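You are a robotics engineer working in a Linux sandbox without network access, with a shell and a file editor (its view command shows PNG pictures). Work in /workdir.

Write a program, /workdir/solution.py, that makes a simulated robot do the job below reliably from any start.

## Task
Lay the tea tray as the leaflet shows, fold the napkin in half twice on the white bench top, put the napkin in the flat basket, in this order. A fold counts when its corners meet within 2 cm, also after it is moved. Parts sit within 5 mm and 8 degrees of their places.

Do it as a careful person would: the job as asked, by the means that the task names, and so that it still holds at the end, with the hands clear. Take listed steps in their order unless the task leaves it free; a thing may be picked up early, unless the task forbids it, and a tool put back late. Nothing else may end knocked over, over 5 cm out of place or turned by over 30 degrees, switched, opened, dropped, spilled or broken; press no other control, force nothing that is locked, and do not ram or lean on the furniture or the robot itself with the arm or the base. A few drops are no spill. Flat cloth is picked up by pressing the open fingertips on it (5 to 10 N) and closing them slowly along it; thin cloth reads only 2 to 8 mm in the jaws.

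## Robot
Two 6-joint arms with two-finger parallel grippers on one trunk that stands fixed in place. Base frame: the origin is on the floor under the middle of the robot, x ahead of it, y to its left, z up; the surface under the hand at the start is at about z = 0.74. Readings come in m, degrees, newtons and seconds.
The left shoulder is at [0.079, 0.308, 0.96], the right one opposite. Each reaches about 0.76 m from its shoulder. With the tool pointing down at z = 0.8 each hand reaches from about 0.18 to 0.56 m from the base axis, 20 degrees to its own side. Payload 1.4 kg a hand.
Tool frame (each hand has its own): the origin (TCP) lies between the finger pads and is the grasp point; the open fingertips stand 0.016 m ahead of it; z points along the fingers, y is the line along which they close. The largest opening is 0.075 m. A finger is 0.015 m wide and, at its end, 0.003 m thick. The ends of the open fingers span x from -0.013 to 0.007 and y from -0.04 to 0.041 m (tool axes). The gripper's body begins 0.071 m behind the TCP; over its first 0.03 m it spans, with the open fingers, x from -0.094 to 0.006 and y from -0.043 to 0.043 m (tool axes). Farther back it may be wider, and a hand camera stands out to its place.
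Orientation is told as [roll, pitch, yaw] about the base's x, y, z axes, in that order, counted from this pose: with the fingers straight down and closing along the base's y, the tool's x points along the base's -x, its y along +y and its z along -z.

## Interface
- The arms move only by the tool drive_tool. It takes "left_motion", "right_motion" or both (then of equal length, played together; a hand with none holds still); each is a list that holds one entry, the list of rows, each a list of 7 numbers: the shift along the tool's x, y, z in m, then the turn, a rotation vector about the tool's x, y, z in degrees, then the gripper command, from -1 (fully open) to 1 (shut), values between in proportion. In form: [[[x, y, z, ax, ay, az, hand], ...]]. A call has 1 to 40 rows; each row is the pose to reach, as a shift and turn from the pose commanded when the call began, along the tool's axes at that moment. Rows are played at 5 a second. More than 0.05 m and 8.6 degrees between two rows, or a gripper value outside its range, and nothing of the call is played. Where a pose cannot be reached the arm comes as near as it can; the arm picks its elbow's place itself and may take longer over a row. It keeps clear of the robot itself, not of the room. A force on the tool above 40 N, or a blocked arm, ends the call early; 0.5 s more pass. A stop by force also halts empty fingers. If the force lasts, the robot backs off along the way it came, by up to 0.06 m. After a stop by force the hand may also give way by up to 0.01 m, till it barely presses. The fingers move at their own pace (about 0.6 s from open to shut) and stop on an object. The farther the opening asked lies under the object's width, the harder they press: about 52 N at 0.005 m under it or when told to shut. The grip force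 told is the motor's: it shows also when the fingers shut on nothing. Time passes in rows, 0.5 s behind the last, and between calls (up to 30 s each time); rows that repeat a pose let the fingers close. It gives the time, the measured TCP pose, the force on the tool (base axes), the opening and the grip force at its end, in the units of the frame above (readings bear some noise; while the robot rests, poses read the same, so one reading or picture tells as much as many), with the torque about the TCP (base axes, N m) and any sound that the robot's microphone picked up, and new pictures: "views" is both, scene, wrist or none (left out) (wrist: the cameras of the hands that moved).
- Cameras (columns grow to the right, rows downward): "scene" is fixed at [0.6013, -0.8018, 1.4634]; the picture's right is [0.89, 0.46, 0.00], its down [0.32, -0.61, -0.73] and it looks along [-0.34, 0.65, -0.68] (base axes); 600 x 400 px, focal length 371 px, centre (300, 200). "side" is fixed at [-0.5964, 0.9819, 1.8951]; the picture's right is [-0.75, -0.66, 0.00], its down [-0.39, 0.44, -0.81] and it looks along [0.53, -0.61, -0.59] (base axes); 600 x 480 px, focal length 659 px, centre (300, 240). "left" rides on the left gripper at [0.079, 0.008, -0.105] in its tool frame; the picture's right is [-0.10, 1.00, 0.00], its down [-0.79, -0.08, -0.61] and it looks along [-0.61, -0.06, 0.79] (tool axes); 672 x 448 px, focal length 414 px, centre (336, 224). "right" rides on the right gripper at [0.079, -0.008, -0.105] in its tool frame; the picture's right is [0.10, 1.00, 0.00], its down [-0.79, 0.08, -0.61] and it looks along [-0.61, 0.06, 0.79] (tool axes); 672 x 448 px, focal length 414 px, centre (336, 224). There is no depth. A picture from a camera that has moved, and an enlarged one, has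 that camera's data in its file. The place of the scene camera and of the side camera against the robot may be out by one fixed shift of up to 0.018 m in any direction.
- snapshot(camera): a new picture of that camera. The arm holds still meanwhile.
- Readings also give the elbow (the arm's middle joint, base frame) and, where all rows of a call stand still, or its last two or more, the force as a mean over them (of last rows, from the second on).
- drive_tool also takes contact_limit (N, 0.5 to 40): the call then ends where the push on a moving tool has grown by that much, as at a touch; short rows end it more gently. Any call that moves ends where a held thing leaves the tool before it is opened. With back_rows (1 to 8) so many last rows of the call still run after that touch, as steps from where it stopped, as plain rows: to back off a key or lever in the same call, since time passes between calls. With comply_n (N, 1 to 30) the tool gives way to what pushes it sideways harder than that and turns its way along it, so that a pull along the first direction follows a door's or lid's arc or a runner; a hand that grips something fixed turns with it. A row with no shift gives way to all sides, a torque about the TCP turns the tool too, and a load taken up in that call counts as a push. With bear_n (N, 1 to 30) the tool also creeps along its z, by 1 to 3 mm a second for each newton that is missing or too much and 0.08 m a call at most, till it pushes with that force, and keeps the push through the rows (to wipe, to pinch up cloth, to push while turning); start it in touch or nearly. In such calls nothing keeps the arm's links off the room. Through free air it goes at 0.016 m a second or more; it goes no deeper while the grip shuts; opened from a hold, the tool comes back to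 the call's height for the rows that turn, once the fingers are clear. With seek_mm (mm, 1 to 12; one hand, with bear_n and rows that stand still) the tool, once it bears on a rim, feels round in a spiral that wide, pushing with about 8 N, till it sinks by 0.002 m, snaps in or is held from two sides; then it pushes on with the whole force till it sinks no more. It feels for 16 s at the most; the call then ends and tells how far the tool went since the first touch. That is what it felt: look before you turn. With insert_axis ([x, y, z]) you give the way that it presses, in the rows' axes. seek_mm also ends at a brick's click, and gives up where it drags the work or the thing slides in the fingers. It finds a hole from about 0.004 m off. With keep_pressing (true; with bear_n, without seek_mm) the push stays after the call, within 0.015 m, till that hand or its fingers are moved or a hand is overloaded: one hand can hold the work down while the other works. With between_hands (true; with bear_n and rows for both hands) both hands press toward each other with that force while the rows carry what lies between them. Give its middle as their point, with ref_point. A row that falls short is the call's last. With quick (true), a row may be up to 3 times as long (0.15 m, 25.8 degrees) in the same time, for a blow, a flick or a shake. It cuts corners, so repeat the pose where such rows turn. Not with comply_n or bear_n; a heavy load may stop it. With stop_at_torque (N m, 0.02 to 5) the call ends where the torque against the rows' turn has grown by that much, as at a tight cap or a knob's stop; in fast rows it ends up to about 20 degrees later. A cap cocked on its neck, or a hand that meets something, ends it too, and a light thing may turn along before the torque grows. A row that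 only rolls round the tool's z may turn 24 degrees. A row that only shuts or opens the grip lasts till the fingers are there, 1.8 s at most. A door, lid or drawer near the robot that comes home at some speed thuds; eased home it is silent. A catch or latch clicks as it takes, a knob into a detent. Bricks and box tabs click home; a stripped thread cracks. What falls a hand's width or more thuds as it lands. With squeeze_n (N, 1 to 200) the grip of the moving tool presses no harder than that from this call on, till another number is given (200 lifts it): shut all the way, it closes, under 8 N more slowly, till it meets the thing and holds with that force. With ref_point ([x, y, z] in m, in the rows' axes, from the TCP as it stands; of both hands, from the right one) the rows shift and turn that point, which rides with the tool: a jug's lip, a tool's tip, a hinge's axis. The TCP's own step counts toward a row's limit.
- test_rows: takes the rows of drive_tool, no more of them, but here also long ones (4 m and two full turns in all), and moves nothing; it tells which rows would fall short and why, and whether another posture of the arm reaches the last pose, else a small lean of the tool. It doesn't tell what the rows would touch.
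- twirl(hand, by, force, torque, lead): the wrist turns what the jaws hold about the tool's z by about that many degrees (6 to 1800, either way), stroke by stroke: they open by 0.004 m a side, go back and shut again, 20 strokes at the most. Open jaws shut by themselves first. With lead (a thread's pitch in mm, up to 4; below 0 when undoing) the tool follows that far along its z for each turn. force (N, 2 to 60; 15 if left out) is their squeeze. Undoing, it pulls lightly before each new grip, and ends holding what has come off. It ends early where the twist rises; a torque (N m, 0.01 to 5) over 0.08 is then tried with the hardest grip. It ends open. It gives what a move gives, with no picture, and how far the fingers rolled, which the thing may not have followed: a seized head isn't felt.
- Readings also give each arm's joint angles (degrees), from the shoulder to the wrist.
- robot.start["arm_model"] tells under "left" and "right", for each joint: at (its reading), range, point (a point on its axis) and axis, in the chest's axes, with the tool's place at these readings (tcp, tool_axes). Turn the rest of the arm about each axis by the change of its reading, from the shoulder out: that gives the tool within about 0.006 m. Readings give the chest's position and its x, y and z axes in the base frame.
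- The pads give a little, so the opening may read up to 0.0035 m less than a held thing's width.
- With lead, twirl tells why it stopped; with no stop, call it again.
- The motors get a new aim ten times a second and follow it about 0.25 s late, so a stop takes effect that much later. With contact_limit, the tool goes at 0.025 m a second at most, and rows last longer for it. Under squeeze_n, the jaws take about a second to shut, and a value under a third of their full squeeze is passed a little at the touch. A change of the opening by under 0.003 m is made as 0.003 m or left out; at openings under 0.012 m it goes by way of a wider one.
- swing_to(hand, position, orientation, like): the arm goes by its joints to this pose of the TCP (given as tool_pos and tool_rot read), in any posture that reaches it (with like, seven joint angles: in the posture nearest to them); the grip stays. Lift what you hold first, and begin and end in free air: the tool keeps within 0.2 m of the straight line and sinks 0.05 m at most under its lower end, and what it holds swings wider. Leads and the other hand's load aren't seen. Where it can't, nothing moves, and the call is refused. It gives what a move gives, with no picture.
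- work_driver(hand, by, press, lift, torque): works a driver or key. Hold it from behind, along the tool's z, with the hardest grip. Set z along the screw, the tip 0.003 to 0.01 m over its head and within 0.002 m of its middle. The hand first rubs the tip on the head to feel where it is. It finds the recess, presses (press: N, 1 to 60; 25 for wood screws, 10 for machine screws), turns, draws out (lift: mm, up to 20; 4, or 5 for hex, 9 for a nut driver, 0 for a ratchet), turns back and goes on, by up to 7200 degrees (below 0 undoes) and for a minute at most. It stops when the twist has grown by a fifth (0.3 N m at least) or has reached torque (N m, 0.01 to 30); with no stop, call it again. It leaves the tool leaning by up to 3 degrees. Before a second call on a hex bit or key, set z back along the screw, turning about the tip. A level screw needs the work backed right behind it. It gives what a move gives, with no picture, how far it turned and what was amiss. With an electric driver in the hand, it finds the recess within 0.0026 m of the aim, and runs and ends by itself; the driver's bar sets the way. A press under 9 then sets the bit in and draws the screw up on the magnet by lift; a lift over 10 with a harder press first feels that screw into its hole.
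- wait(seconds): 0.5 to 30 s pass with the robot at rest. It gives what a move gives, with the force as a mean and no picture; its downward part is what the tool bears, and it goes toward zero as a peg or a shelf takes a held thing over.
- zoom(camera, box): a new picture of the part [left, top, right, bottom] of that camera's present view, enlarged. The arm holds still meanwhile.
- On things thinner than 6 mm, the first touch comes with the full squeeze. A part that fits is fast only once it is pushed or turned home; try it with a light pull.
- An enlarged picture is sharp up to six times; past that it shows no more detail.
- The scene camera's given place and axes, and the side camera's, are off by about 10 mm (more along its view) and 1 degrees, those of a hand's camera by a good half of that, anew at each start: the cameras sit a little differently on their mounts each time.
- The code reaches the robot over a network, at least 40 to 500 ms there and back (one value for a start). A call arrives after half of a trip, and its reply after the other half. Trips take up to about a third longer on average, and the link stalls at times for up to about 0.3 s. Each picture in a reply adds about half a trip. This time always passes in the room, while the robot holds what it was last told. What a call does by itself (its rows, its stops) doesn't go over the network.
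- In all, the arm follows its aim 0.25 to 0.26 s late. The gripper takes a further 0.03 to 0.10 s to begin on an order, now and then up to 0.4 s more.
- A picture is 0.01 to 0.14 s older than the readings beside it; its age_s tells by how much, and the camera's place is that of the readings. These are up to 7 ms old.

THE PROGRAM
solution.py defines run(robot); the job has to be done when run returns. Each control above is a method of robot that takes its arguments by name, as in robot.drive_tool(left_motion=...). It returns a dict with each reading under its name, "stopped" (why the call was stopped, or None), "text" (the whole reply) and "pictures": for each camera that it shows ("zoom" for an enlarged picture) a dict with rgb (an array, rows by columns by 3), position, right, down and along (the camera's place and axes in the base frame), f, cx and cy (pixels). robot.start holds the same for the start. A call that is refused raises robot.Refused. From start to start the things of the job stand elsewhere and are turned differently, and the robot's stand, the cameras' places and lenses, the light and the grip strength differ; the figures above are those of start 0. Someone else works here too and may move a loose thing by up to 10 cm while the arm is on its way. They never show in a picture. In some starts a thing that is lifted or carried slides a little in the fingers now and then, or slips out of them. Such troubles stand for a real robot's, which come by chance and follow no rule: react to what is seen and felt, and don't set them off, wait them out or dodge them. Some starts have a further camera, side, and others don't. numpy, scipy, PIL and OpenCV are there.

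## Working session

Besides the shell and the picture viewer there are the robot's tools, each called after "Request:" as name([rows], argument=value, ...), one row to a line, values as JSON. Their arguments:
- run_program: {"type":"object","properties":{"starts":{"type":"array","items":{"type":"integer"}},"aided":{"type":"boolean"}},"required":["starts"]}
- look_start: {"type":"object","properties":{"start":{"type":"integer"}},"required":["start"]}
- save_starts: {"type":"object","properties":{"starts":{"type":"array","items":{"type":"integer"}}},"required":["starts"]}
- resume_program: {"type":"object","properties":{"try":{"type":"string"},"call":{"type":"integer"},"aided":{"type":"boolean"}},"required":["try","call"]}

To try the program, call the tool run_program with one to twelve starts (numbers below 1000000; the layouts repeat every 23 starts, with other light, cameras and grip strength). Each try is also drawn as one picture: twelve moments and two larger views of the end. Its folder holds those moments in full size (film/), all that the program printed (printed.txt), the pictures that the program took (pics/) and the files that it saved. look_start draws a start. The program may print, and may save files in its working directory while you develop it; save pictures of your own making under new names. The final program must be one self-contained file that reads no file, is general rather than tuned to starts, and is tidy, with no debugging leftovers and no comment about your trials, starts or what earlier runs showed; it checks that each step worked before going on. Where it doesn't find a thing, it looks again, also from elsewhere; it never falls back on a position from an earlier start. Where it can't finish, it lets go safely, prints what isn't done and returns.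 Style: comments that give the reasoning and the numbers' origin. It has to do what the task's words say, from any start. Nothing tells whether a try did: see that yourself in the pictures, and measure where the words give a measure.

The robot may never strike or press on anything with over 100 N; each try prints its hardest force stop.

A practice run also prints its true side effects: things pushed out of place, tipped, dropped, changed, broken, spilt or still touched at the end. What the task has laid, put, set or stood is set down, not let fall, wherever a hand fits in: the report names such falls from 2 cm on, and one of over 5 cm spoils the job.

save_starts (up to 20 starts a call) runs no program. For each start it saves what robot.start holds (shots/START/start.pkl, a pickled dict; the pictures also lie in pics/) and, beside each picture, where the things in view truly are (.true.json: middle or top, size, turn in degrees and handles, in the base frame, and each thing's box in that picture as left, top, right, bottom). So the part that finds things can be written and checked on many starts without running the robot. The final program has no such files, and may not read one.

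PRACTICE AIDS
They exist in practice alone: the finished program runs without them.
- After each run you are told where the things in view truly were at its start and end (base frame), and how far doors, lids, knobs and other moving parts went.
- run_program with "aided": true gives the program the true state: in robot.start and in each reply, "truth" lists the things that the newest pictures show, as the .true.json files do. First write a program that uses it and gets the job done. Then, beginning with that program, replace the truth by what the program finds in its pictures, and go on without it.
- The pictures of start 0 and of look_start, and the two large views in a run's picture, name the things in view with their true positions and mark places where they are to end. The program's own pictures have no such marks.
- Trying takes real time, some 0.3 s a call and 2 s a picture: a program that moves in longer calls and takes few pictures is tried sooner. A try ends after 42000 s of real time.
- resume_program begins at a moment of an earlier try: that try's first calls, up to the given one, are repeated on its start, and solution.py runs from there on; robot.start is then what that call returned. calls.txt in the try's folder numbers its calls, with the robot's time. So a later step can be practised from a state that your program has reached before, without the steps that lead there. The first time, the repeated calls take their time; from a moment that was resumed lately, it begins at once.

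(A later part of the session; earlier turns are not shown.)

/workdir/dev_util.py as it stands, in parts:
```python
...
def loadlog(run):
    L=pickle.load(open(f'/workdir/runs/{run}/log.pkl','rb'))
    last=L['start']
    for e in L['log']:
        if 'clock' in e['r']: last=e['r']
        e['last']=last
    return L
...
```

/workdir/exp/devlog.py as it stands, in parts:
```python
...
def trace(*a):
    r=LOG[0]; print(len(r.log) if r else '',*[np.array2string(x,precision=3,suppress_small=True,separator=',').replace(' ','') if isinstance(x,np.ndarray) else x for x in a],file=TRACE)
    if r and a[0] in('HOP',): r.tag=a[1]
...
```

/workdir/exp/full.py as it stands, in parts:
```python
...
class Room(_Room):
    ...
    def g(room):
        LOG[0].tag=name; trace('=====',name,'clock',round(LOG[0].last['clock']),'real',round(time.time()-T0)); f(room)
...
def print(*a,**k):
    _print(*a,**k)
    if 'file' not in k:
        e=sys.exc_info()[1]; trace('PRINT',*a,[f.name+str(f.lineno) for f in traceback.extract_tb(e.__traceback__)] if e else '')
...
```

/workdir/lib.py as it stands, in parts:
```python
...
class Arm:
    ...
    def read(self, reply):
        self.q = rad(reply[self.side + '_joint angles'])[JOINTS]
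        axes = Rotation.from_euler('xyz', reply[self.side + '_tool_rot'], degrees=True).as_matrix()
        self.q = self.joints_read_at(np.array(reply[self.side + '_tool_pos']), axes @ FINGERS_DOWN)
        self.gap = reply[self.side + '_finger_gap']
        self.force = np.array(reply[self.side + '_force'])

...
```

```bash
cd /workdir; cat exp/zc.py; cat exp/nap.py; for d in runs/040_start*; do echo "== $d"; grep -E "VAR|packet|gripped|entry| in |basket|done" $d/trace.txt | cut -c1-170; done
```

```text
USE='100 101 102 103 104 106 107 108 109 111 112 21'.split()
VAR=[(20,.064,22,74),(38,.052,18,74),(38,.06,23,74),(30,.056,20,35)]
def choose(k):
    global DEPTH,PACKET_GAP,ALONG,LEAN
    LEAN,PACKET_GAP,DEPTH,ALONG=VAR[k%4]; trace('VARIANT',k%4,*VAR[k%4])
@guarded
def run(robot,room,n):
    i=USE.index(n) if n in USE else 0; choose(i)
    robot.tag='flat'; cloth=find_napkin(room,at_height(nap(robot).mean(0),BENCH),BENCH+.001); robot.tag=''; PICS[0]=False
    strip=first_fold(room,cloth)
    robot.tag='strip'; cloth=find_napkin(room,strip.at(152,74),BENCH+.005); robot.tag=''; seen=cloth.near_left(strip.way); probe('strip',seen)
    spot=lay_spot(room)
    packet=second_fold(room,seen,spot); PICS[0]=True; right=room.body.right
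    for k in range(3):
        choose(i+k)
        robot.tag='packetview'; cloth=find_napkin(room,packet.at(76,74),BENCH+.006); robot.tag=''; packet=cloth.near_left(packet.way); trace('size',np.round(cloth.size,3))
        if k==2: break
        crease=packet.local(cloth.hem(packet.at(100,ALONG),packet.u))[0]; probe('packet',packet,crease)
        stages=plan_stow(Planner(room),packet,crease=crease).stages
        if not stages: trace('no plan'); continue
        grip=stages[0][0]; trace('tilt',round(np.degrees(grip.tilt)))
        try: take_crease(room,grip,PACKET_GAP)
        except Trouble as e: trace(e)
        probe('gripped',packet)
        up=grip.shifted(.04*UP)._replace(lean=rad(40)); move(room,[[up]],.008); probe('down',packet)
        end=grip.shifted(.009*UP+.012*packet.u)._replace(lean=rad(25)); move(room,[[up.shifted(.01*packet.u)],[end]],.008)
        let_go(room,[end],.04); move(room,[raised([right.pinch],.03)]); probe('done',packet)
    stow(room,cloth,packet.way); room.park(room.body.right); probe('basket',basket_sheet(room)); picture('basket',room.basket.place)
    robot.tag='basketview'; list(looks_at(room,room.basket.place,[0],0,.36))
import os,re
def setup(robot):
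    n=re.search(r'start(\d+)',os.getcwd()).group(1)
    if 'arm_model' not in robot.start or 'scene' not in robot.start.get('pictures',{}):
        first=pickle.load(open(f'/workdir/runs/{FIRST_RUN}_start{n}/log.pkl','rb'))['start']
        now={**first,**robot.start,'pictures':first['pictures']}; robot=LOG[0]=Logged(robot); robot.start=robot.last=now; things=first['truth']
        B=Body(type('R',(),{'start':first})); B.robot=robot
        for a in B.arms: a.read(now); a.jaws=a.gap
    else:
        robot=LOG[0]=Logged(robot); B=Body(robot); things=robot.start['truth']
    room=Room(B); c=CALS[n]
    for a in B.arms:
        o,sh,m,r=map(np.array,c[a.side]); a.offset,a.shift,a.mount,a.mount_axes=o,sh,m,turn(r); B.renew_aim(a)
    room.tray,room.basket=Tray(*c['marks'][0]),Basket(*c['marks'][1]); room.unknown=0; room.leaflet=Leaflet([.69,0,BENCH],0.,1.)
    K={'small cup':CUP,'tea tin':TIN,'tea strainer':STRAINER,'teapot lid':LID,'clay teapot':TEAPOT}
    for t in things:
        if t['name'] in K:
            p=at_height(t['centre'],BENCH); R=about_z(rad(t['yaw']))
            room.parts.append(Part(K[t['name']],p-R@[.022,.0145,0]*(t['name']=='clay teapot'),R))
    return robot,room,n
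FIRST_RUN='031'
def nap(robot,label=''):
    for t in robot.last.get('truth',[]):
        if t['name']=='napkin':
            C=np.array(t['own_corners']); d=lambda i,j:((C[i]-C[j])*1e3@about_z(getattr(nap,'ang',0.))).round().astype(int)[:2].tolist()
            if label: trace('NAP',label,'top %d'%((t['top_z']-BENCH)*1e3),'open',t['lies_open'],'x',d(3,0),d(2,1),'y',d(0,1),d(3,2),'max %d'%(cdist(C,C).max()*1e3),'z',((C[:,2]-BENCH)*1e3).round().astype(int))
            return C
def shot(robot,at,half=55):
    p=robot.start['pictures']['scene']; l=np.array([p['right'],p['down'],p['along']])@(at-p['position']); u=np.array([p['cx'],p['cy']])+p['f']*l[:2]/l[2]
    robot.zoom(camera='scene',box=[int(u[0]-1.5*half),int(u[1]-half),int(u[0]+1.5*half),int(u[1]+half)])
== runs/040_start100
2 VARIANT 0 20 0.064 22 74
74 VARIANT 0 20 0.064 22 74
79 packet [3,0,-2] [0,-2,-1] [-5,5,0] [3,-3,2] at [13,155,3] MAX 11 74.9 75.1 152
90 gripped [2,0,-2] [-3,-2,-2] [-9,5,-1] [10,-2,4] at [5,131,3] MAX 20 74.9 2.5 
95 done [0,-1,-2] [-4,-3,-2] [-9,5,-1] [12,-1,4] at [20,134,3] MAX 21 74.9 39.4 
95 VARIANT 1 38 0.052 18 74
99 packet [0,-1,-2] [-4,-3,-2] [-7,6,-1] [12,-3,4] at [21,154,3] MAX 21 74.9 74.5 151
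111 gripped [0,-1,-1] [-5,-3,-1] [-9,5,0] [13,-2,3] at [15,151,2] MAX 23 74.9 2.5 
116 done [1,-1,-1] [-6,-3,-1] [-9,5,-1] [14,-1,3] at [34,149,2] MAX 24 74.9 40.3 
116 VARIANT 2 38 0.06 23 74
120 packet [1,-1,-1] [-6,-3,-1] [-9,5,-1] [14,-1,3] at [19,154,2] MAX 24 74.9 75.1 154
133 gripped [2,-1,-1] [-6,-3,-1] [-11,5,-1] [14,-1,3] at [14,151,2] MAX 25 74.9 2.5 
136 entry [-1,-2,-1] [-4,5,-1] [4,11,-1] [1,-14,3] at [60,248,2] MAX 25 74.9 2.5 
139 in [-3,4,-1] [-4,4,0] [4,9,0] [3,-17,2] at [59,74,6] MAX 26 74.9 2.5 
142 basket [-3,4,-1] [-4,4,0] [4,9,0] [3,-17,2] at [59,74,6] MAX 26 74.9 74.5 
== runs/040_start101
2 VARIANT 1 38 0.052 18 74
73 VARIANT 1 38 0.052 18 74
76 packet [3,-5,-1] [-4,-4,-1] [-4,8,-1] [5,1,2] at [10,158,2] MAX 14 75.0 75.0 153
88 gripped [3,-5,-1] [-4,-4,-1] [-4,8,-1] [5,1,2] at [1,161,2] MAX 14 75.0 0.0 
93 done [3,-5,-1] [-5,-4,-1] [-3,8,-1] [5,1,2] at [1,161,2] MAX 14 75.0 40.5 
93 VARIANT 2 38 0.06 23 74
97 packet [3,-5,-1] [-5,-4,-1] [-3,8,-1] [5,2,2] at [12,159,2] MAX 14 75.0 75.0 152
111 gripped [3,-5,-1] [-5,-4,-1] [-3,8,-1] [5,2,2] at [-4,163,2] MAX 14 75.0 0.0 
116 done [3,-5,-1] [-5,-4,-1] [-3,8,-1] [5,2,2] at [-4,163,2] MAX 14 75.0 40.3 
116 VARIANT 3 30 0.056 20 35
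120 packet [3,-5,-1] [-4,-5,-1] [-4,8,-1] [5,2,2] at [12,158,2] MAX 14 75.0 75.0 151
== runs/040_start102
2 VARIANT 2 38 0.06 23 74
75 VARIANT 2 38 0.06 23 74
80 packet [5,-4,-1] [-1,-5,0] [-4,10,-1] [0,0,2] at [14,160,2] MAX 16 75.0 74.7 150
90 gripped [0,-5,-1] [-6,-5,-1] [-9,8,-1] [15,2,3] at [2,159,2] MAX 25 75.0 2.7 
95 done [-2,-4,-1] [-6,-5,-1] [-8,7,-1] [16,2,3] at [17,156,2] MAX 24 75.0 39.6 
95 VARIANT 3 30 0.056 20 35
98 packet [-2,-3,-1] [-6,-5,-1] [-8,7,-1] [16,1,3] at [17,162,2] MAX 24 75.0 74.4 158
110 gripped [-2,-2,-1] [-6,-2,-1] [-10,4,0] [18,-1,2] at [10,149,2] MAX 28 75.0 2.1 
115 done [-2,4,-1] [-6,3,-1] [-8,-2,0] [16,-5,3] at [14,136,2] MAX 24 75.0 40.2 
115 VARIANT 0 20 0.064 22 74
118 packet [-1,4,-1] [-6,3,-1] [-8,-1,0] [15,-7,3] at [21,154,2] MAX 24 75.0 75.0 174
128 gripped [-4,4,-1] [-8,3,-1] [-11,-1,0] [23,-5,2] at [23,153,2] MAX 33 75.0 1.8 
131 entry [4,3,-1] [4,7,-1] [-1,11,0] [-8,-22,2] at [94,244,2] MAX 33 75.0 1.8 
134 in [2,7,-5] [1,7,3] [-4,7,12] [2,-22,-11] at [75,82,19] MAX 37 75.0 1.8 
137 basket [2,7,-5] [1,7,3] [-4,7,12] [2,-22,-11] at [75,82,19] MAX 37 75.0 74.7 
== runs/040_start103
2 VARIANT 3 30 0.056 20 35
73 VARIANT 3 30 0.056 20 35
76 packet [1,-3,-1] [-4,-2,0] [-2,6,0] [5,-1,2] at [12,154,2] MAX 10 74.9 74.9 149
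88 gripped [1,0,-2] [-3,2,-1] [-4,4,1] [6,-6,2] at [9,155,3] MAX 13 74.9 2.7 
93 done [1,2,-1] [-4,3,0] [-5,2,0] [8,-7,2] at [21,143,2] MAX 16 74.9 40.2 
93 VARIANT 0 20 0.064 22 74
96 packet [1,2,-1] [-4,3,0] [-5,2,0] [8,-7,2] at [16,154,2] MAX 16 74.9 74.9 167
108 gripped [-2,3,-2] [-7,4,-1] [-6,1,1] [15,-7,2] at [11,152,3] MAX 24 74.9 2.0 
113 done [-3,2,-1] [-7,3,0] [-8,0,0] [18,-5,2] at [22,153,2] MAX 27 74.9 39.8 
113 VARIANT 1 38 0.052 18 74
118 packet [-3,2,-1] [-7,3,0] [-8,1,0] [18,-6,2] at [26,147,2] MAX 27 74.9 74.9 170
132 gripped [-3,2,-1] [-8,3,0] [-9,0,0] [20,-5,2] at [21,147,2] MAX 30 74.9 2.0 
135 entry [2,4,-1] [4,8,0] [0,9,0] [-7,-21,2] at [76,242,2] MAX 31 74.9 2.0 
138 in [1,6,-3] [1,6,6] [-3,7,9] [2,-18,-13] at [49,87,23] MAX 33 74.9 2.0 
141 basket [1,6,-3] [1,6,6] [-3,7,9] [2,-18,-13] at [49,87,23] MAX 33 74.9 74.5 
== runs/040_start104
2 VARIANT 0 20 0.064 22 74
72 VARIANT 0 20 0.064 22 74
77 packet [4,-5,-1] [1,-3,0] [-7,6,0] [2,2,2] at [13,162,2] MAX 15 75.1 75.1 152
92 gripped [4,-1,-1] [-2,-1,0] [-11,5,0] [9,-3,2] at [9,154,2] MAX 21 75.1 2.5 
97 done [3,-1,-1] [-2,-1,0] [-11,5,0] [10,-3,2] at [20,150,2] MAX 22 75.1 40.1 
97 VARIANT 1 38 0.052 18 74
101 packet [3,-1,-1] [-2,-1,0] [-11,6,0] [10,-4,2] at [14,156,2] MAX 22 75.1 75.1 150
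113 gripped [2,-1,-1] [-3,-1,0] [-11,5,0] [12,-4,2] at [11,153,2] MAX 25 75.1 2.3 
118 done [1,-1,-1] [-4,-1,0] [-12,5,0] [14,-3,2] at [28,154,2] MAX 27 75.1 39.8 
118 VARIANT 2 38 0.06 23 74
122 packet [1,-1,-1] [-4,-1,0] [-12,5,0] [14,-3,2] at [15,155,2] MAX 27 75.1 74.9 153
133 gripped [2,-2,-1] [-4,-1,0] [-11,5,0] [14,-2,2] at [11,155,2] MAX 26 75.1 2.3 
136 entry [-1,-1,-1] [-1,4,0] [3,11,0] [-1,-14,2] at [69,249,2] MAX 26 75.1 2.3 
139 in [-3,3,-2] [-3,5,-1] [4,10,0] [2,-17,2] at [63,75,7] MAX 27 75.1 2.3 
142 basket [-3,3,-2] [-3,4,-1] [3,9,0] [2,-17,2] at [63,76,7] MAX 26 75.1 74.7 
== runs/040_start106
2 VARIANT 1 38 0.052 18 74
73 VARIANT 1 38 0.052 18 74
78 packet [5,2,-1] [2,0,-1] [-8,2,-1] [0,-4,2] at [9,156,2] MAX 13 74.9 74.6 147
92 gripped [2,1,-1] [-1,-1,-1] [-7,5,0] [6,-4,2] at [8,154,2] MAX 16 74.9 2.6 
97 done [0,-3,-1] [-3,-4,-1] [-5,8,-1] [7,-1,2] at [24,155,2] MAX 15 74.9 39.6 
97 VARIANT 2 38 0.06 23 74
101 packet [0,-3,-1] [-3,-4,-1] [-4,8,-1] [7,-1,2] at [18,159,2] MAX 15 74.9 74.6 149
114 gripped [-1,-3,-1] [-4,-4,-1] [-6,8,-1] [10,-1,2] at [11,154,2] MAX 18 74.9 2.6 
119 done [-1,-4,-1] [-4,-5,-1] [-7,7,-1] [13,2,2] at [25,152,2] MAX 21 74.9 40.3 
119 VARIANT 3 30 0.056 20 35
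123 packet [-1,-4,-1] [-5,-5,-1] [-7,8,-1] [13,1,2] at [20,167,2] MAX 21 74.9 74.9 140
134 gripped [-1,0,-1] [-4,-1,-1] [-7,5,0] [12,-3,2] at [18,162,2] MAX 20 74.9 3.0 
137 entry [0,1,-1] [-1,4,-1] [4,7,0] [-3,-12,3] at [198,192,2] MAX 20 74.9 2.6 
140 in [2,2,-1] [1,4,-1] [1,7,0] [-4,-12,3] at [90,50,6] MAX 19 74.9 2.6 
143 basket [2,2,-1] [1,3,-1] [2,7,0] [-4,-11,3] at [91,50,6] MAX 19 74.9 74.9 
== runs/040_start107
2 VARIANT 2 38 0.06 23 74
74 VARIANT 2 38 0.06 23 74
77 packet [5,-5,-1] [-4,0,-1] [-5,8,-1] [3,-3,2] at [14,156,2] MAX 16 75.0 75.0 162
89 gripped [2,-3,-1] [-7,0,0] [-7,5,0] [11,-1,2] at [15,154,2] MAX 19 75.0 2.2 
94 done [0,-3,-1] [-7,0,0] [-6,5,0] [12,-2,2] at [28,153,2] MAX 19 75.0 40.1 
94 VARIANT 3 30 0.056 20 35
97 packet [0,-3,-1] [-7,0,0] [-6,5,0] [12,-2,2] at [19,156,2] MAX 19 75.0 75.0 166
106 gripped [-1,-1,-1] [-7,2,0] [-5,3,0] [13,-3,2] at [20,154,2] MAX 20 75.0 2.3 
111 done [-1,-1,-1] [-8,1,0] [-4,3,0] [13,-3,2] at [39,153,2] MAX 20 75.0 40.5 
111 VARIANT 0 20 0.064 22 74
117 packet [-1,-1,-1] [-8,1,0] [-4,3,0] [13,-3,2] at [17,155,2] MAX 20 75.0 75.0 161
130 gripped [-2,-1,-2] [-9,1,-1] [-5,3,-1] [16,-3,3] at [13,153,3] MAX 25 75.0 2.3 
133 entry [0,3,-1] [1,9,0] [3,4,0] [-5,-16,2] at [83,244,2] MAX 25 75.0 2.3 
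136 in [-3,11,-2] [-3,11,1] [7,-2,-1] [0,-20,1] at [77,80,7] MAX 31 75.0 2.4 
139 basket [-3,11,-2] [-3,10,1] [7,-2,-1] [0,-20,1] at [77,80,7] MAX 31 75.0 75.0 
== runs/040_start108
2 VARIANT 3 30 0.056 20 35
75 VARIANT 3 30 0.056 20 35
78 packet [7,-6,-1] [1,-3,-1] [-5,11,0] [-2,-1,1] at [16,159,2] MAX 21 74.7 75.0 150
89 gripped [7,1,-1] [1,3,0] [-6,5,0] [-2,-8,1] at [14,151,2] MAX 14 74.7 2.7 
94 done [9,1,-1] [2,3,0] [-7,4,0] [-4,-8,1] at [27,143,2] MAX 15 74.7 39.6 
94 VARIANT 0 20 0.064 22 74
98 packet [9,1,-1] [2,3,0] [-7,4,0] [-4,-8,1] at [11,155,2] MAX 15 74.7 74.6 147
112 gripped [5,2,-1] [-1,3,0] [-10,3,0] [5,-8,2] at [13,151,2] MAX 19 74.7 12.0 
117 done [6,2,-1] [-1,4,0] [-11,2,0] [6,-8,2] at [21,152,2] MAX 20 74.7 40.3 
117 VARIANT 1 38 0.052 18 74
121 packet [6,2,-1] [0,4,0] [-11,3,0] [5,-9,2] at [18,157,2] MAX 20 74.7 75.0 152
134 gripped [5,3,-1] [-1,4,0] [-11,2,0] [7,-9,2] at [18,157,2] MAX 21 74.7 11.7 
137 entry [2,-6,-1] [4,0,0] [4,11,0] [-9,-6,2] at [103,224,2] MAX 21 74.7 11.6 
140 in [7,-7,-1] [7,-1,0] [-3,15,-1] [-12,-7,2] at [82,68,6] MAX 25 74.7 11.6 
143 basket [7,-8,-1] [7,-2,0] [-3,15,-1] [-11,-6,2] at [82,68,6] MAX 25 74.7 74.6 
== runs/040_start109
2 VARIANT 0 20 0.064 22 74
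71 VARIANT 0 20 0.064 22 74
74 packet [-2,-9,-1] [-5,-4,0] [1,10,-1] [6,2,1] at [8,158,2] MAX 19 74.9 74.9 151
84 gripped [-8,-1,-1] [-10,2,0] [2,5,0] [17,-6,2] at [1,147,2] MAX 28 74.9 2.4 
89 done [-10,-2,-2] [-12,1,0] [3,5,0] [18,-4,1] at [12,137,3] MAX 30 74.9 40.3 
89 VARIANT 1 38 0.052 18 74
93 packet [-10,0,-2] [-12,3,0] [4,4,0] [17,-7,1] at [24,153,3] MAX 30 74.9 74.9 166
105 gripped [-9,0,-2] [-11,3,0] [5,4,0] [15,-7,1] at [21,152,3] MAX 28 74.9 2.9 
110 done [-9,0,-2] [-12,3,0] [6,4,0] [14,-8,1] at [43,150,3] MAX 28 74.9 40.3 
110 VARIANT 2 38 0.06 23 74
114 packet [-9,0,-2] [-12,3,0] [6,5,0] [14,-8,1] at [19,152,3] MAX 28 74.9 74.9 166
126 gripped [-8,5,-2] [-11,8,-1] [5,4,1] [14,-18,2] at [11,137,3] MAX 35 74.9 7.4 
129 entry [5,9,-2] [8,11,-1] [3,-8,1] [-15,-13,2] at [72,257,3] MAX 33 74.9 4.3 
132 in [4,11,-2] [6,13,0] [4,-10,0] [-13,-13,1] at [77,76,7] MAX 32 74.9 4.3 
135 basket [3,11,-2] [5,13,0] [4,-10,0] [-13,-14,1] at [78,76,7] MAX 32 74.9 74.6 
== runs/040_start111
2 VARIANT 1 38 0.052 18 74
76 VARIANT 1 38 0.052 18 74
81 packet [4,-2,-1] [-3,-1,-1] [-4,5,0] [4,-2,2] at [7,156,2] MAX 10 74.9 74.6 152
91 gripped [1,-3,-1] [-6,-1,-1] [-8,5,0] [14,-1,2] at [-2,156,2] MAX 22 74.9 1.9 
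96 done [0,-4,-1] [-8,-2,-1] [-9,4,0] [17,2,1] at [17,157,2] MAX 26 74.9 39.8 
96 VARIANT 2 38 0.06 23 74
100 packet [0,-4,-1] [-8,-2,-1] [-9,4,0] [17,2,1] at [16,157,2] MAX 26 74.9 74.9 153
112 gripped [-1,-4,-1] [-8,-2,-1] [-9,5,0] [18,1,1] at [6,158,2] MAX 26 74.9 2.2 
117 done [-1,-3,-1] [-8,-2,-1] [-9,5,0] [18,1,1] at [21,156,2] MAX 27 74.9 39.6 
117 VARIANT 3 30 0.056 20 35
121 packet [-2,-3,-1] [-8,-2,-1] [-9,5,0] [18,0,1] at [18,157,2] MAX 27 74.9 74.4 152
131 gripped [-1,-1,-2] [-6,2,-1] [-10,1,1] [16,-2,2] at [18,158,3] MAX 25 74.9 2.9 
134 entry [0,0,-1] [2,5,0] [1,9,0] [-3,-15,2] at [190,203,2] MAX 25 74.9 2.6 
137 in [4,4,-1] [4,2,0] [0,9,1] [-8,-14,0] at [93,51,8] MAX 24 74.9 2.9 
140 basket [4,2,-1] [4,1,0] [-1,9,0] [-7,-12,2] at [93,52,6] MAX 21 74.9 74.9 
== runs/040_start112
2 VARIANT 2 38 0.06 23 74
83 VARIANT 2 38 0.06 23 74
88 packet [1,-1,-2] [-1,1,-1] [-4,5,1] [4,-5,2] at [10,156,3] MAX 12 74.8 75.0 153
98 gripped [-2,0,-2] [-3,1,-1] [-7,3,1] [11,-4,2] at [-1,155,3] MAX 19 74.8 2.1 
103 done [-3,-1,-2] [-4,1,-1] [-7,2,1] [13,-3,2] at [14,151,3] MAX 20 74.8 39.9 
103 VARIANT 3 30 0.056 20 35
107 packet [-3,-1,-2] [-4,1,-1] [-7,3,1] [13,-3,2] at [20,156,3] MAX 20 74.8 75.0 157
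117 gripped [-2,0,-2] [-4,2,-1] [-6,2,1] [13,-5,2] at [18,157,3] MAX 20 74.8 3.2 
122 done [-2,0,-1] [-4,1,0] [-7,0,0] [13,-1,2] at [19,136,2] MAX 19 74.8 39.9 
122 VARIANT 0 20 0.064 22 74
126 packet [-2,0,-1] [-4,2,0] [-7,1,0] [12,-3,2] at [24,155,2] MAX 19 74.8 74.8 159
140 gripped [-6,0,-2] [-7,1,-1] [-7,2,1] [19,-3,2] at [25,154,3] MAX 26 74.8 2.5 
143 entry [-1,6,-2] [0,9,-1] [1,8,-1] [-1,-23,3] at [83,237,3] MAX 31 74.8 2.7 
146 in [-3,13,-1] [-1,7,0] [2,5,0] [1,-24,2] at [75,61,6] MAX 37 74.8 2.7 
149 basket [-2,10,-1] [0,5,-1] [2,4,0] [-1,-20,2] at [75,65,6] MAX 30 74.8 75.0 
== runs/040_start21
2 VARIANT 3 30 0.056 20 35
71 VARIANT 3 30 0.056 20 35
74 packet [-4,-1,-1] [-4,-8,0] [0,10,-1] [7,-1,1] at [19,158,2] MAX 18 74.7 75.0 151
86 gripped [-5,2,-1] [-6,-4,0] [2,7,0] [9,-6,1] at [22,159,2] MAX 16 74.7 2.5 
91 done [-4,3,-1] [-5,-3,0] [2,6,0] [6,-6,1] at [43,165,2] MAX 13 74.7 40.3 
91 VARIANT 0 20 0.064 22 74
95 packet [-4,3,-1] [-4,-4,0] [2,6,0] [7,-5,1] at [24,154,2] MAX 13 74.7 75.0 157
110 gripped [-16,-1,-1] [-16,-6,2] [9,10,-1] [24,-3,1] at [25,153,2] MAX 40 74.7 2.5 
115 done [-17,-4,-1] [-19,-9,1] [13,14,-1] [22,-1,1] at [45,160,2] MAX 42 74.7 39.5 
115 VARIANT 1 38 0.052 18 74
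119 packet [-17,-3,-1] [-19,-9,1] [14,14,-1] [22,-1,1] at [37,160,2] MAX 42 74.7 74.5 155
131 gripped [-19,-4,-1] [-20,-9,1] [12,13,-1] [27,0,1] at [29,155,2] MAX 48 74.7 3.5 
134 entry [-6,19,-1] [-12,19,1] [15,-12,-1] [3,-26,1] at [67,240,2] MAX 48 74.7 3.0 
137 in [-7,21,-1] [-25,23,2] [21,-13,-1] [12,-31,0] at [64,63,6] MAX 66 74.7 3.0 
140 basket [-7,19,-1] [-25,22,1] [20,-12,-1] [13,-29,0] at [64,65,6] MAX 63 74.7 75.0 
```

```bash
cd /workdir; cat vw.py; python3 - <<'E'
from dev_util import *
for s in (207,209,210,211,212):
    L=loadlog('042_start%d'%s); C=L['calls'] if 'calls' in L else L
    print(s,L.keys() if hasattr(L,'keys') else type(L))
    break
E
cat dev_util.py | head -60; cat exp/devlog.py
```

```text
import sys
from dev_util import *
# vw.py cols scale RUN/start/n,n,n ...
cols=int(sys.argv[1]); sc=float(sys.argv[2]); ims=[];lab=[]
for spec in sys.argv[3:]:
    run,s,ns=spec.split('/'); L=loadlog(f'{run}_start{s}')
    for n in map(int,ns.split(',')):
        e=[e for e in L['log'] if e['r'].get('pictures') and e['n']<=n][-1]; im=pic(e)['rgb']
        if e['args'].get('camera') in('left','right'): im=im[::-1,::-1]
        ims.append(cv2.resize(im,(int(672*sc),int(448*sc)),interpolation=cv2.INTER_AREA)); lab.append(f"{s} {e['n']} {e['args'].get('camera','')[:1]}")
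sheet(ims,cols,'v/a.png',lab)
207 dict_keys(['start', 'log', 'cal', 'marks'])
import pickle, json, numpy as np, cv2
from PIL import Image
def load(s): return pickle.load(open(f'/workdir/shots/{s}/start.pkl','rb'))
def truth(s):
    import glob
    out=[]
    for f in glob.glob(f'/workdir/shots/{s}/pics/*.true.json'):
        for t in json.load(open(f))['things']:
            key=(t['name'],tuple(t.get('centre',t.get('top'))))
            if key not in [k for k,_ in out]: out.append((key,t))
    return [t for _,t in out]
def sheet(ims,cols,path,labels=None):
    h=max(i.shape[0] for i in ims); w=max(i.shape[1] for i in ims)
    rows=(len(ims)+cols-1)//cols
    S=np.zeros((rows*h,cols*w,3),np.uint8)
    for k,i in enumerate(ims):
        i=np.ascontiguousarray(i).copy()
        if i.ndim==2: i=np.dstack([i]*3)
        if labels: cv2.putText(i,str(labels[k]),(4,16),0,0.55,(255,255,0),2)
        S[k//cols*h:k//cols*h+i.shape[0],k%cols*w:k%cols*w+i.shape[1]]=i
    Image.fromarray(S).save(path)
def loadlog(run):
    L=pickle.load(open(f'/workdir/runs/{run}/log.pkl','rb'))
    last=L['start']
    for e in L['log']:
        if 'clock' in e['r']: last=e['r']
        e['last']=last
    return L
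def pic(e):
    c,p=next(iter(e['r']['pictures'].items()))
    return dict(p,rgb=cv2.imdecode(p['png'],1))
import pickle, time
class Logged:
    """dev only: records every call"""
    def __init__(s,robot):
        s.__dict__.update(r=robot,start=robot.start,Refused=robot.Refused,log=[],tag='',last=robot.start,truth={})
    def __getattr__(s,n):
        f=getattr(s.r,n)
        def call(**k):
            r=f(**k)
            if 'clock' in r: s.last=r
            rec={a:b for a,b in r.items() if a!='pictures'}
            rec['pictures']={c:dict({a:b for a,b in p.items() if a!='rgb'},png=cv2.imencode('.png',np.asarray(p['rgb']))[1]) for c,p in r.get('pictures',{}).items()}
            s.log.append(dict(n=len(s.log)+1,call=n,args=k,tag=s.tag,r=rec))
            room=globals().get('ROOM',[None])[0]
            if room and n=='snapshot': s.log[-1]['state']=dict(parts=[(p.kind.name,p.place,p.axes) for p in room.parts],shift=[a.shift for a in room.body.arms],white=[a.white for a in room.body.arms],marks=[t and (*t.place[:2],t.yaw) for t in (room.tray,room.basket)])
            return r
        return call
    def extra(s): return [l for l in s.last['text'].split('\n') if not l.startswith(('left_','right_','chest','clock','left joints','right joints'))]
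    def save(s,**k): pickle.dump(dict(start=s.start,log=s.log,**k),open('log.pkl','wb'))
LOG=[None]
def trace(*a):
    r=LOG[0]; print(len(r.log) if r else '',*[np.array2string(x,precision=3,suppress_small=True,separator=',').replace(' ','') if isinstance(x,np.ndarray) else x for x in a],file=TRACE)
    if r and a[0] in('HOP',): r.tag=a[1]
import sys,io
TRACE=open('trace.txt','w',buffering=1)

def save_room(robot,room):
    robot.save(cal={a.side:(a.offset,a.shift,a.mount,a.mount_axes) for a in room.body.arms},marks=[t and (*t.place[:2],t.yaw) for t in (room.tray,room.basket)])
```

```bash
cd /workdir; python3 vw.py 3 0.8 042/207/393,399,418 042/211/409,415,436 042/212/438,442,457; python3 - <<'E'
from dev_util import *
L=loadlog('042_start207')
for e in L['log'][396:413]:
    r=e['r']; t=[t for t in r.get('truth',[]) if t['name']=='napkin']
    print(e['n'],e['call'],np.round(r.get('right_tool_pos',0),4),r.get('right_tool_rot'),r.get('right_force'),r.get('right_finger_gap'), t and np.round((np.array(t[0]['own_corners'])[[2,1,0,3]]-[.35,0,.74])*1e3).astype(int).tolist())
print(t)
E
```

```text
397 snapshot 0 None None None [[84, 11, 1], [81, 16, 1], [87, 29, 2], [82, 17, 3]]
398 drive_tool [ 0.399  -0.1733  0.8128] [30.3, 0.5, 32.4] [-0.4, 0.0, 0.2] 0.0556 [[84, 11, 1], [81, 16, 1], [87, 29, 2], [82, 17, 3]]
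399 snapshot 0 None None None [[84, 11, 1], [81, 16, 1], [87, 29, 2], [82, 17, 3]]
400 drive_tool [ 0.3985 -0.1725  0.7797] [30.4, 0.5, 32.5] [-1.4, -0.6, 2.1] 0.0556 [[84, 11, 1], [81, 16, 1], [87, 29, 2], [82, 17, 3]]
401 drive_tool [ 0.4004 -0.1738  0.7791] [30.3, 0.3, 32.3] [-5.6, -0.5, 1.7] 0.0556 [[84, 11, 1], [81, 16, 1], [87, 29, 2], [82, 17, 3]]
402 drive_tool [ 0.4006 -0.1736  0.7686] [30.3, 0.3, 32.3] [0.6, -0.1, 3.5] 0.0556 [[84, 11, 1], [81, 16, 1], [87, 29, 2], [82, 17, 3]]
403 drive_tool [ 0.3907 -0.156   0.7704] [30.0, 0.5, 32.3] [1.1, -0.4, 2.3] 0.0556 [[84, 11, 1], [81, 16, 1], [87, 29, 2], [82, 17, 3]]
404 drive_tool [ 0.3902 -0.158   0.7687] [30.1, 0.4, 32.2] [-6.9, 0.6, 3.3] 0.0556 [[84, 11, 1], [81, 16, 1], [87, 29, 2], [82, 17, 3]]
405 drive_tool [ 0.3902 -0.1565  0.7697] [30.1, 0.5, 32.5] [-5.6, -0.7, 1.3] 0.0556 [[84, 11, 1], [81, 16, 1], [87, 29, 2], [82, 17, 3]]
406 drive_tool [ 0.3887 -0.157   0.7577] [30.2, 0.8, 32.7] [-3.7, 0.0, 3.9] 0.0112 [[86, 9, 1], [82, 15, 1], [86, 28, 1], [89, -1, 4]]
407 drive_tool [ 0.3868 -0.1544  0.76  ] [31.2, 1.1, 32.4] [-3.7, -1.3, 2.9] 0.0032 [[87, 9, 1], [82, 14, 1], [85, 28, 1], [94, -6, 3]]
408 drive_tool [ 0.3868 -0.1546  0.76  ] [31.2, 1.1, 32.4] [-2.1, -0.4, 3.8] 0.0032 [[87, 9, 1], [82, 14, 1], [85, 28, 1], [94, -6, 3]]
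409 drive_tool [ 0.3959 -0.1648  0.777 ] [34.9, 0.4, 32.4] [-0.8, 0.4, -0.1] 0.0024 [[95, -1, 1], [91, 4, 1], [93, 18, 1], [109, -21, 3]]
410 drive_tool [ 0.3191 -0.3354  0.8029] [40.3, 0.6, 2.1] [3.1, 0.0, -1.8] 0.0024 [[105, -251, 1], [106, -244, 1], [115, -235, 1], [103, -276, 3]]
411 drive_tool [ 0.2384 -0.4979  0.7942] [29.0, 0.5, 2.3] [1.3, -1.0, -0.9] 0.0024 [[19, -391, 5], [18, -382, 5], [25, -375, 5], [24, -422, 7]]
412 drive_tool [ 0.2306 -0.5059  0.7721] [27.0, 0.9, 2.1] [1.5, 0.0, 4.3] 0.0028 [[16, -396, 5], [15, -387, 5], [23, -380, 5], [21, -428, 7]]
413 drive_tool [ 0.2313 -0.4909  0.7747] [25.9, 1.2, 2.1] [1.3, -2.9, -1.7] 0.0396 [[16, -396, 5], [15, -387, 5], [24, -381, 5], [21, -426, 7]]
[{'name': 'napkin', 'centre': [0.286, -0.454, 0.748], 'corners': [[0.217, -0.371, 0.745], [0.202, -0.511, 0.758], [0.335, -0.543, 0.767], [0.374, -0.381, 0.745]], 'top_z': 0.777, 'own_corners': [[0.374, -0.381, 0.745], [0.365, -0.387, 0.745], [0.366, -0.396, 0.745], [0.371, -0.426, 0.747]], 'lies_open': 0.27}]
```

View /workdir/v/a.png

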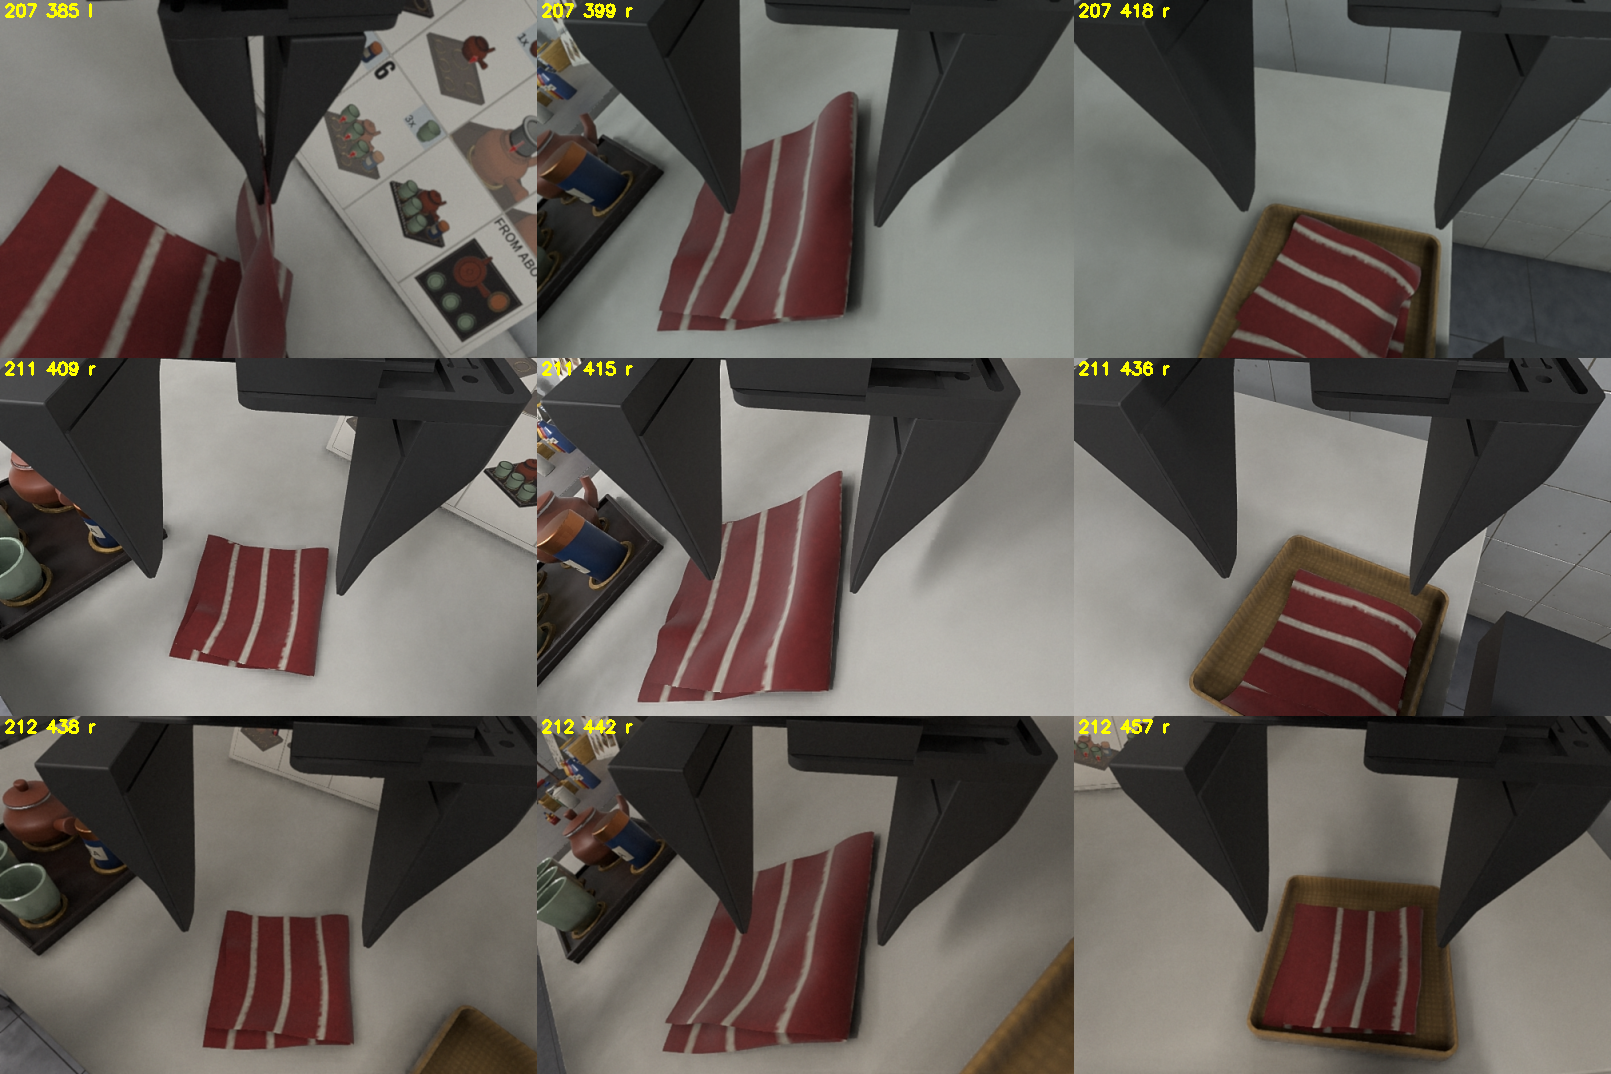

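```bash
cd /workdir; cat > t90.py <<'E'
import glob,re,numpy as np,json
def P(l): return np.array([json.loads(x) for x in re.findall(r'\[-?\d+,-?\d+,-?\d+\]',l)])
for f in sorted(glob.glob('runs/03[89]_*/trace.txt')+glob.glob('runs/04*/trace.txt')):
    T=open(f).read().split('\n'); g=lambda k:next((l for l in T if re.match(r'\d+ %s '%k,l)),None)
    if not g('laid') or not g('flat'): continue
    F,Pn,L=P(g('flat')),P(g('pinched')),P(g('laid')); half=float(g('flat').split()[-1])
    if len(F)<4 or len(L)<4: continue
    il=-(F[2,0]+F[3,0])/2-half; ir=(F[0,0]+F[1,0])/2-half
    s=''
    for k in('strip','fin','hang','packet'):
        if g(k) and len(P(g(k)))>=4: X=P(g(k)); s+=' %s %-9s'%(k,(X[2]-X[3])[:2].tolist())
    print(f[5:-10].ljust(13),'inset %4.1f %4.1f'%(il,ir),'voff %5.1f %5.1f'%((F[2,1]+F[3,1])/2,(F[0,1]+F[1,1])/2),'L3-L4',str((L[2]-L[3])[:2].tolist()).ljust(9),'L1-L2',str((L[0]-L[1])[:2].tolist()).ljust(9),g('pinched').split()[-2:],s)
E
python3 t90.py
```

```text
038_start100  inset 30.0 30.5 voff  -0.5  -3.0 L3-L4 [-3, 6]   L1-L2 [3, 2]    ['2.0', '2.0']  strip [-3, 5]  
038_start101  inset 32.5 28.0 voff  -2.5   0.0 L3-L4 [-2, 7]   L1-L2 [1, 2]    ['1.8', '1.8']  strip [-2, 7]  
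038_start102  inset 34.0 24.5 voff  -2.5   1.0 L3-L4 [-4, 6]   L1-L2 [4, 3]    ['1.8', '2.1']  strip [-4, 5]  
038_start103  inset 28.5 30.0 voff  -2.5  -3.0 L3-L4 [-5, 3]   L1-L2 [3, 1]    ['2.0', '2.0']  strip [-4, 2]  
038_start104  inset 30.0 26.0 voff  -1.0   1.0 L3-L4 [-3, 4]   L1-L2 [2, 3]    ['2.0', '1.6']  strip [-2, 3]   fin [-7, 4]   hang [-4, 7]  
038_start106  inset 38.5 24.0 voff  -2.0  -2.5 L3-L4 [-4, 5]   L1-L2 [2, 4]    ['1.7', '2.0']  strip [-4, 4]  
038_start107  inset 41.0 18.5 voff  -3.0  -2.0 L3-L4 [-10, 3]  L1-L2 [3, -2]   ['1.8', '1.9']  strip [-9, 4]   fin [-9, 6]   hang [-6, 10]  packet [-15, 3] 
038_start108  inset 32.5 28.0 voff   0.5   4.0 L3-L4 [-3, 5]   L1-L2 [2, 4]    ['2.2', '1.8']  strip [-3, 4]  
038_start109  inset 37.5 26.5 voff  -0.5   1.0 L3-L4 [-3, 8]   L1-L2 [0, 2]    ['1.9', '1.9']  strip [-3, 7]   fin [-9, 7]   hang [-3, 12] 
038_start111  inset 33.5 27.0 voff   0.0   2.0 L3-L4 [-2, 6]   L1-L2 [1, 3]    ['2.4', '1.9']  strip [-3, 4]   fin [-8, 6]   hang [-4, 11]  packet [-21, -5]
038_start21   inset 35.0 25.0 voff  -2.5  -3.0 L3-L4 [-4, 6]   L1-L2 [3, 3]    ['2.0', '1.8']  strip [-6, 5]  
039_start100  inset 30.0 30.5 voff  -0.5  -3.0 L3-L4 [-5, 0]   L1-L2 [3, 2]    ['2.0', '2.0']  strip [-5, 2]   fin [-8, 6]   hang [-2, 13] 
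039_start101  inset 32.5 28.0 voff  -2.5  -0.5 L3-L4 [-4, 5]   L1-L2 [2, 2]    ['1.8', '2.1']  strip [-5, 5]   fin [-8, 8]   hang [-4, 12] 
039_start102  inset 34.5 24.0 voff  -2.5   1.0 L3-L4 [-4, 7]   L1-L2 [3, 0]    ['2.1', '2.1']  strip [-3, 5]   fin [-9, 7]   hang [-4, 12] 
039_start103  inset 28.5 30.0 voff  -1.5  -3.0 L3-L4 [-3, 6]   L1-L2 [1, 1]    ['2.0', '2.0']  strip [-4, 6]   fin [-8, 7]   hang [-4, 12] 
039_start104  inset 29.5 26.5 voff  -1.5   1.0 L3-L4 [-3, 4]   L1-L2 [-1, 2]   ['2.2', '1.8']  strip [-2, 4]   fin [-7, 8]   hang [0, 13]  
039_start106  inset 39.0 23.5 voff  -1.0  -2.0 L3-L4 [-18, -43] L1-L2 [30, 3]   ['4.6', '2.3']  strip [-18, -42] fin [-1, 11]  hang [-23, 79]
039_start107  inset 41.0 18.5 voff  -3.0  -2.0 L3-L4 [-4, 10]  L1-L2 [0, -1]   ['1.8', '1.9']  strip [-4, 9]  
039_start108  inset 33.0 27.5 voff   0.5   4.0 L3-L4 [-4, 4]   L1-L2 [3, 4]    ['2.0', '2.2']  strip [-5, 4]   fin [-8, 5]   hang [-5, 11] 
039_start109  inset 36.5 25.5 voff  -0.5   1.0 L3-L4 [-3, 7]   L1-L2 [-1, 1]   ['1.9', '1.9']  strip [-3, 7]   fin [-9, 7]   hang [-3, 10] 
039_start111  inset 33.5 27.0 voff   0.0   2.0 L3-L4 [-6, 3]   L1-L2 [4, 2]    ['1.9', '1.9']  strip [-5, 2]   fin [-9, 7]   hang [-3, 12] 
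039_start112  inset 36.0 25.0 voff   1.0   0.0 L3-L4 [-3, 6]   L1-L2 [1, 3]    ['1.9', '1.9']  strip [-4, 5]   fin [-7, 7]   hang [-3, 11] 
039_start21   inset 35.0 25.0 voff  -2.5  -3.0 L3-L4 [-4, 4]   L1-L2 [4, 2]    ['1.8', '1.8']  strip [-4, 4]   fin [-8, 8]   hang [-6, 11]  packet [9, 31]  
040_start100  inset 30.5 30.0 voff  -0.5  -3.0 L3-L4 [-4, 6]   L1-L2 [4, 1]    ['2.0', '1.8']  strip [-4, 6]   fin [-8, 7]   hang [-2, 11]  packet [-8, 8]  
040_start101  inset 32.5 28.0 voff  -2.5   0.0 L3-L4 [-5, 7]   L1-L2 [2, 2]    ['2.1', '2.1']  strip [-3, 5]   fin [-7, 6]   hang [-5, 11]  packet [-9, 7]  
040_start102  inset 34.0 24.5 voff  -2.0   1.0 L3-L4 [-3, 8]   L1-L2 [3, 4]    ['1.8', '2.1']  strip [-4, 6]   fin [-7, 8]   hang [-3, 12]  packet [-4, 10] 
040_start103  inset 28.5 30.0 voff  -2.5  -3.0 L3-L4 [-3, 5]   L1-L2 [3, 1]    ['2.0', '2.0']  strip [-3, 6]   fin [-8, 7]   hang [-4, 12]  packet [-7, 7]  
040_start104  inset 30.5 26.5 voff  -1.5   1.0 L3-L4 [-4, -1]  L1-L2 [3, 3]    ['2.0', '1.6']  strip [-4, -1]  fin [-6, 5]   hang [-5, 8]   packet [-9, 4]  
040_start106  inset 38.5 23.5 voff  -1.0  -2.0 L3-L4 [-3, 8]   L1-L2 [2, 4]    ['1.7', '1.7']  strip [-3, 7]   fin [-7, 8]   hang [-3, 13]  packet [-8, 6]  
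040_start107  inset 41.0 18.5 voff  -2.0  -1.0 L3-L4 [-3, 9]   L1-L2 [2, 3]    ['1.8', '1.9']  strip [-5, 9]   fin [-8, 9]   hang [-4, 14]  packet [-8, 11] 
040_start108  inset 33.0 27.5 voff   0.0   4.0 L3-L4 [-3, 4]   L1-L2 [3, 3]    ['1.9', '1.9']  strip [-4, 4]   fin [-8, 7]   hang [-3, 11]  packet [-3, 12] 
040_start109  inset 38.0 26.0 voff  -0.5   1.0 L3-L4 [-2, 7]   L1-L2 [1, 0]    ['2.2', '2.2']  strip [-3, 6]   fin [-8, 7]   hang [-4, 11]  packet [-5, 8]  
040_start111  inset 33.0 27.0 voff   0.0   2.5 L3-L4 [-4, 4]   L1-L2 [4, 3]    ['1.9', '1.9']  strip [-5, 4]   fin [-8, 8]   hang [-5, 12]  packet [-8, 7]  
040_start112  inset 36.0 25.0 voff   0.0   0.0 L3-L4 [-4, 8]   L1-L2 [1, 2]    ['1.9', '2.1']  strip [-4, 7]   fin [-8, 7]   hang [-4, 11]  packet [-8, 10] 
040_start21   inset 35.0 25.0 voff  -2.5  -4.0 L3-L4 [-3, 7]   L1-L2 [3, 3]    ['2.2', '1.8']  strip [-3, 7]   fin [-9, 11]  hang [-5, 16]  packet [-7, 11] 
042_start207  inset 37.0 25.5 voff   0.0   1.0 L3-L4 [-2, 8]   L1-L2 [1, 4]    ['1.6', '1.6']  strip [-2, 8]   fin [-7, 5]   hang [-4, 11]  packet [-8, 10] 
042_start209  inset 40.0 16.0 voff   1.5   2.0 L3-L4 [-2, 8]   L1-L2 [2, 1]    ['1.8', '1.8']  strip [-3, 8]   fin [-7, 5]   hang [-4, 10]  packet [-6, 11] 
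042_start210  inset 34.0 26.5 voff   3.5   7.0 L3-L4 [-4, 6]   L1-L2 [2, 2]    ['1.9', '1.9']  strip [-4, 5]   fin [-8, 8]   hang [-4, 12]  packet [-9, 7]  
042_start211  inset 32.5 28.0 voff  -1.0   2.5 L3-L4 [-1, 9]   L1-L2 [0, 5]    ['1.9', '1.9']  strip [-1, 8]   fin [-8, 11]  hang [-3, 15]  packet [-10, 12]
042_start212  inset 33.0 27.5 voff  -1.0   0.5 L3-L4 [-3, 6]   L1-L2 [2, 3]    ['1.9', '1.9']  strip [-3, 6]   fin [-7, 5]   hang [-6, 7]   packet [-4, 9]  
042_start225  inset 35.0 27.0 voff  -2.5  -3.0 L3-L4 [-4, 4]   L1-L2 [3, 3]    ['1.9', '1.8']  strip [-4, 4]  
```

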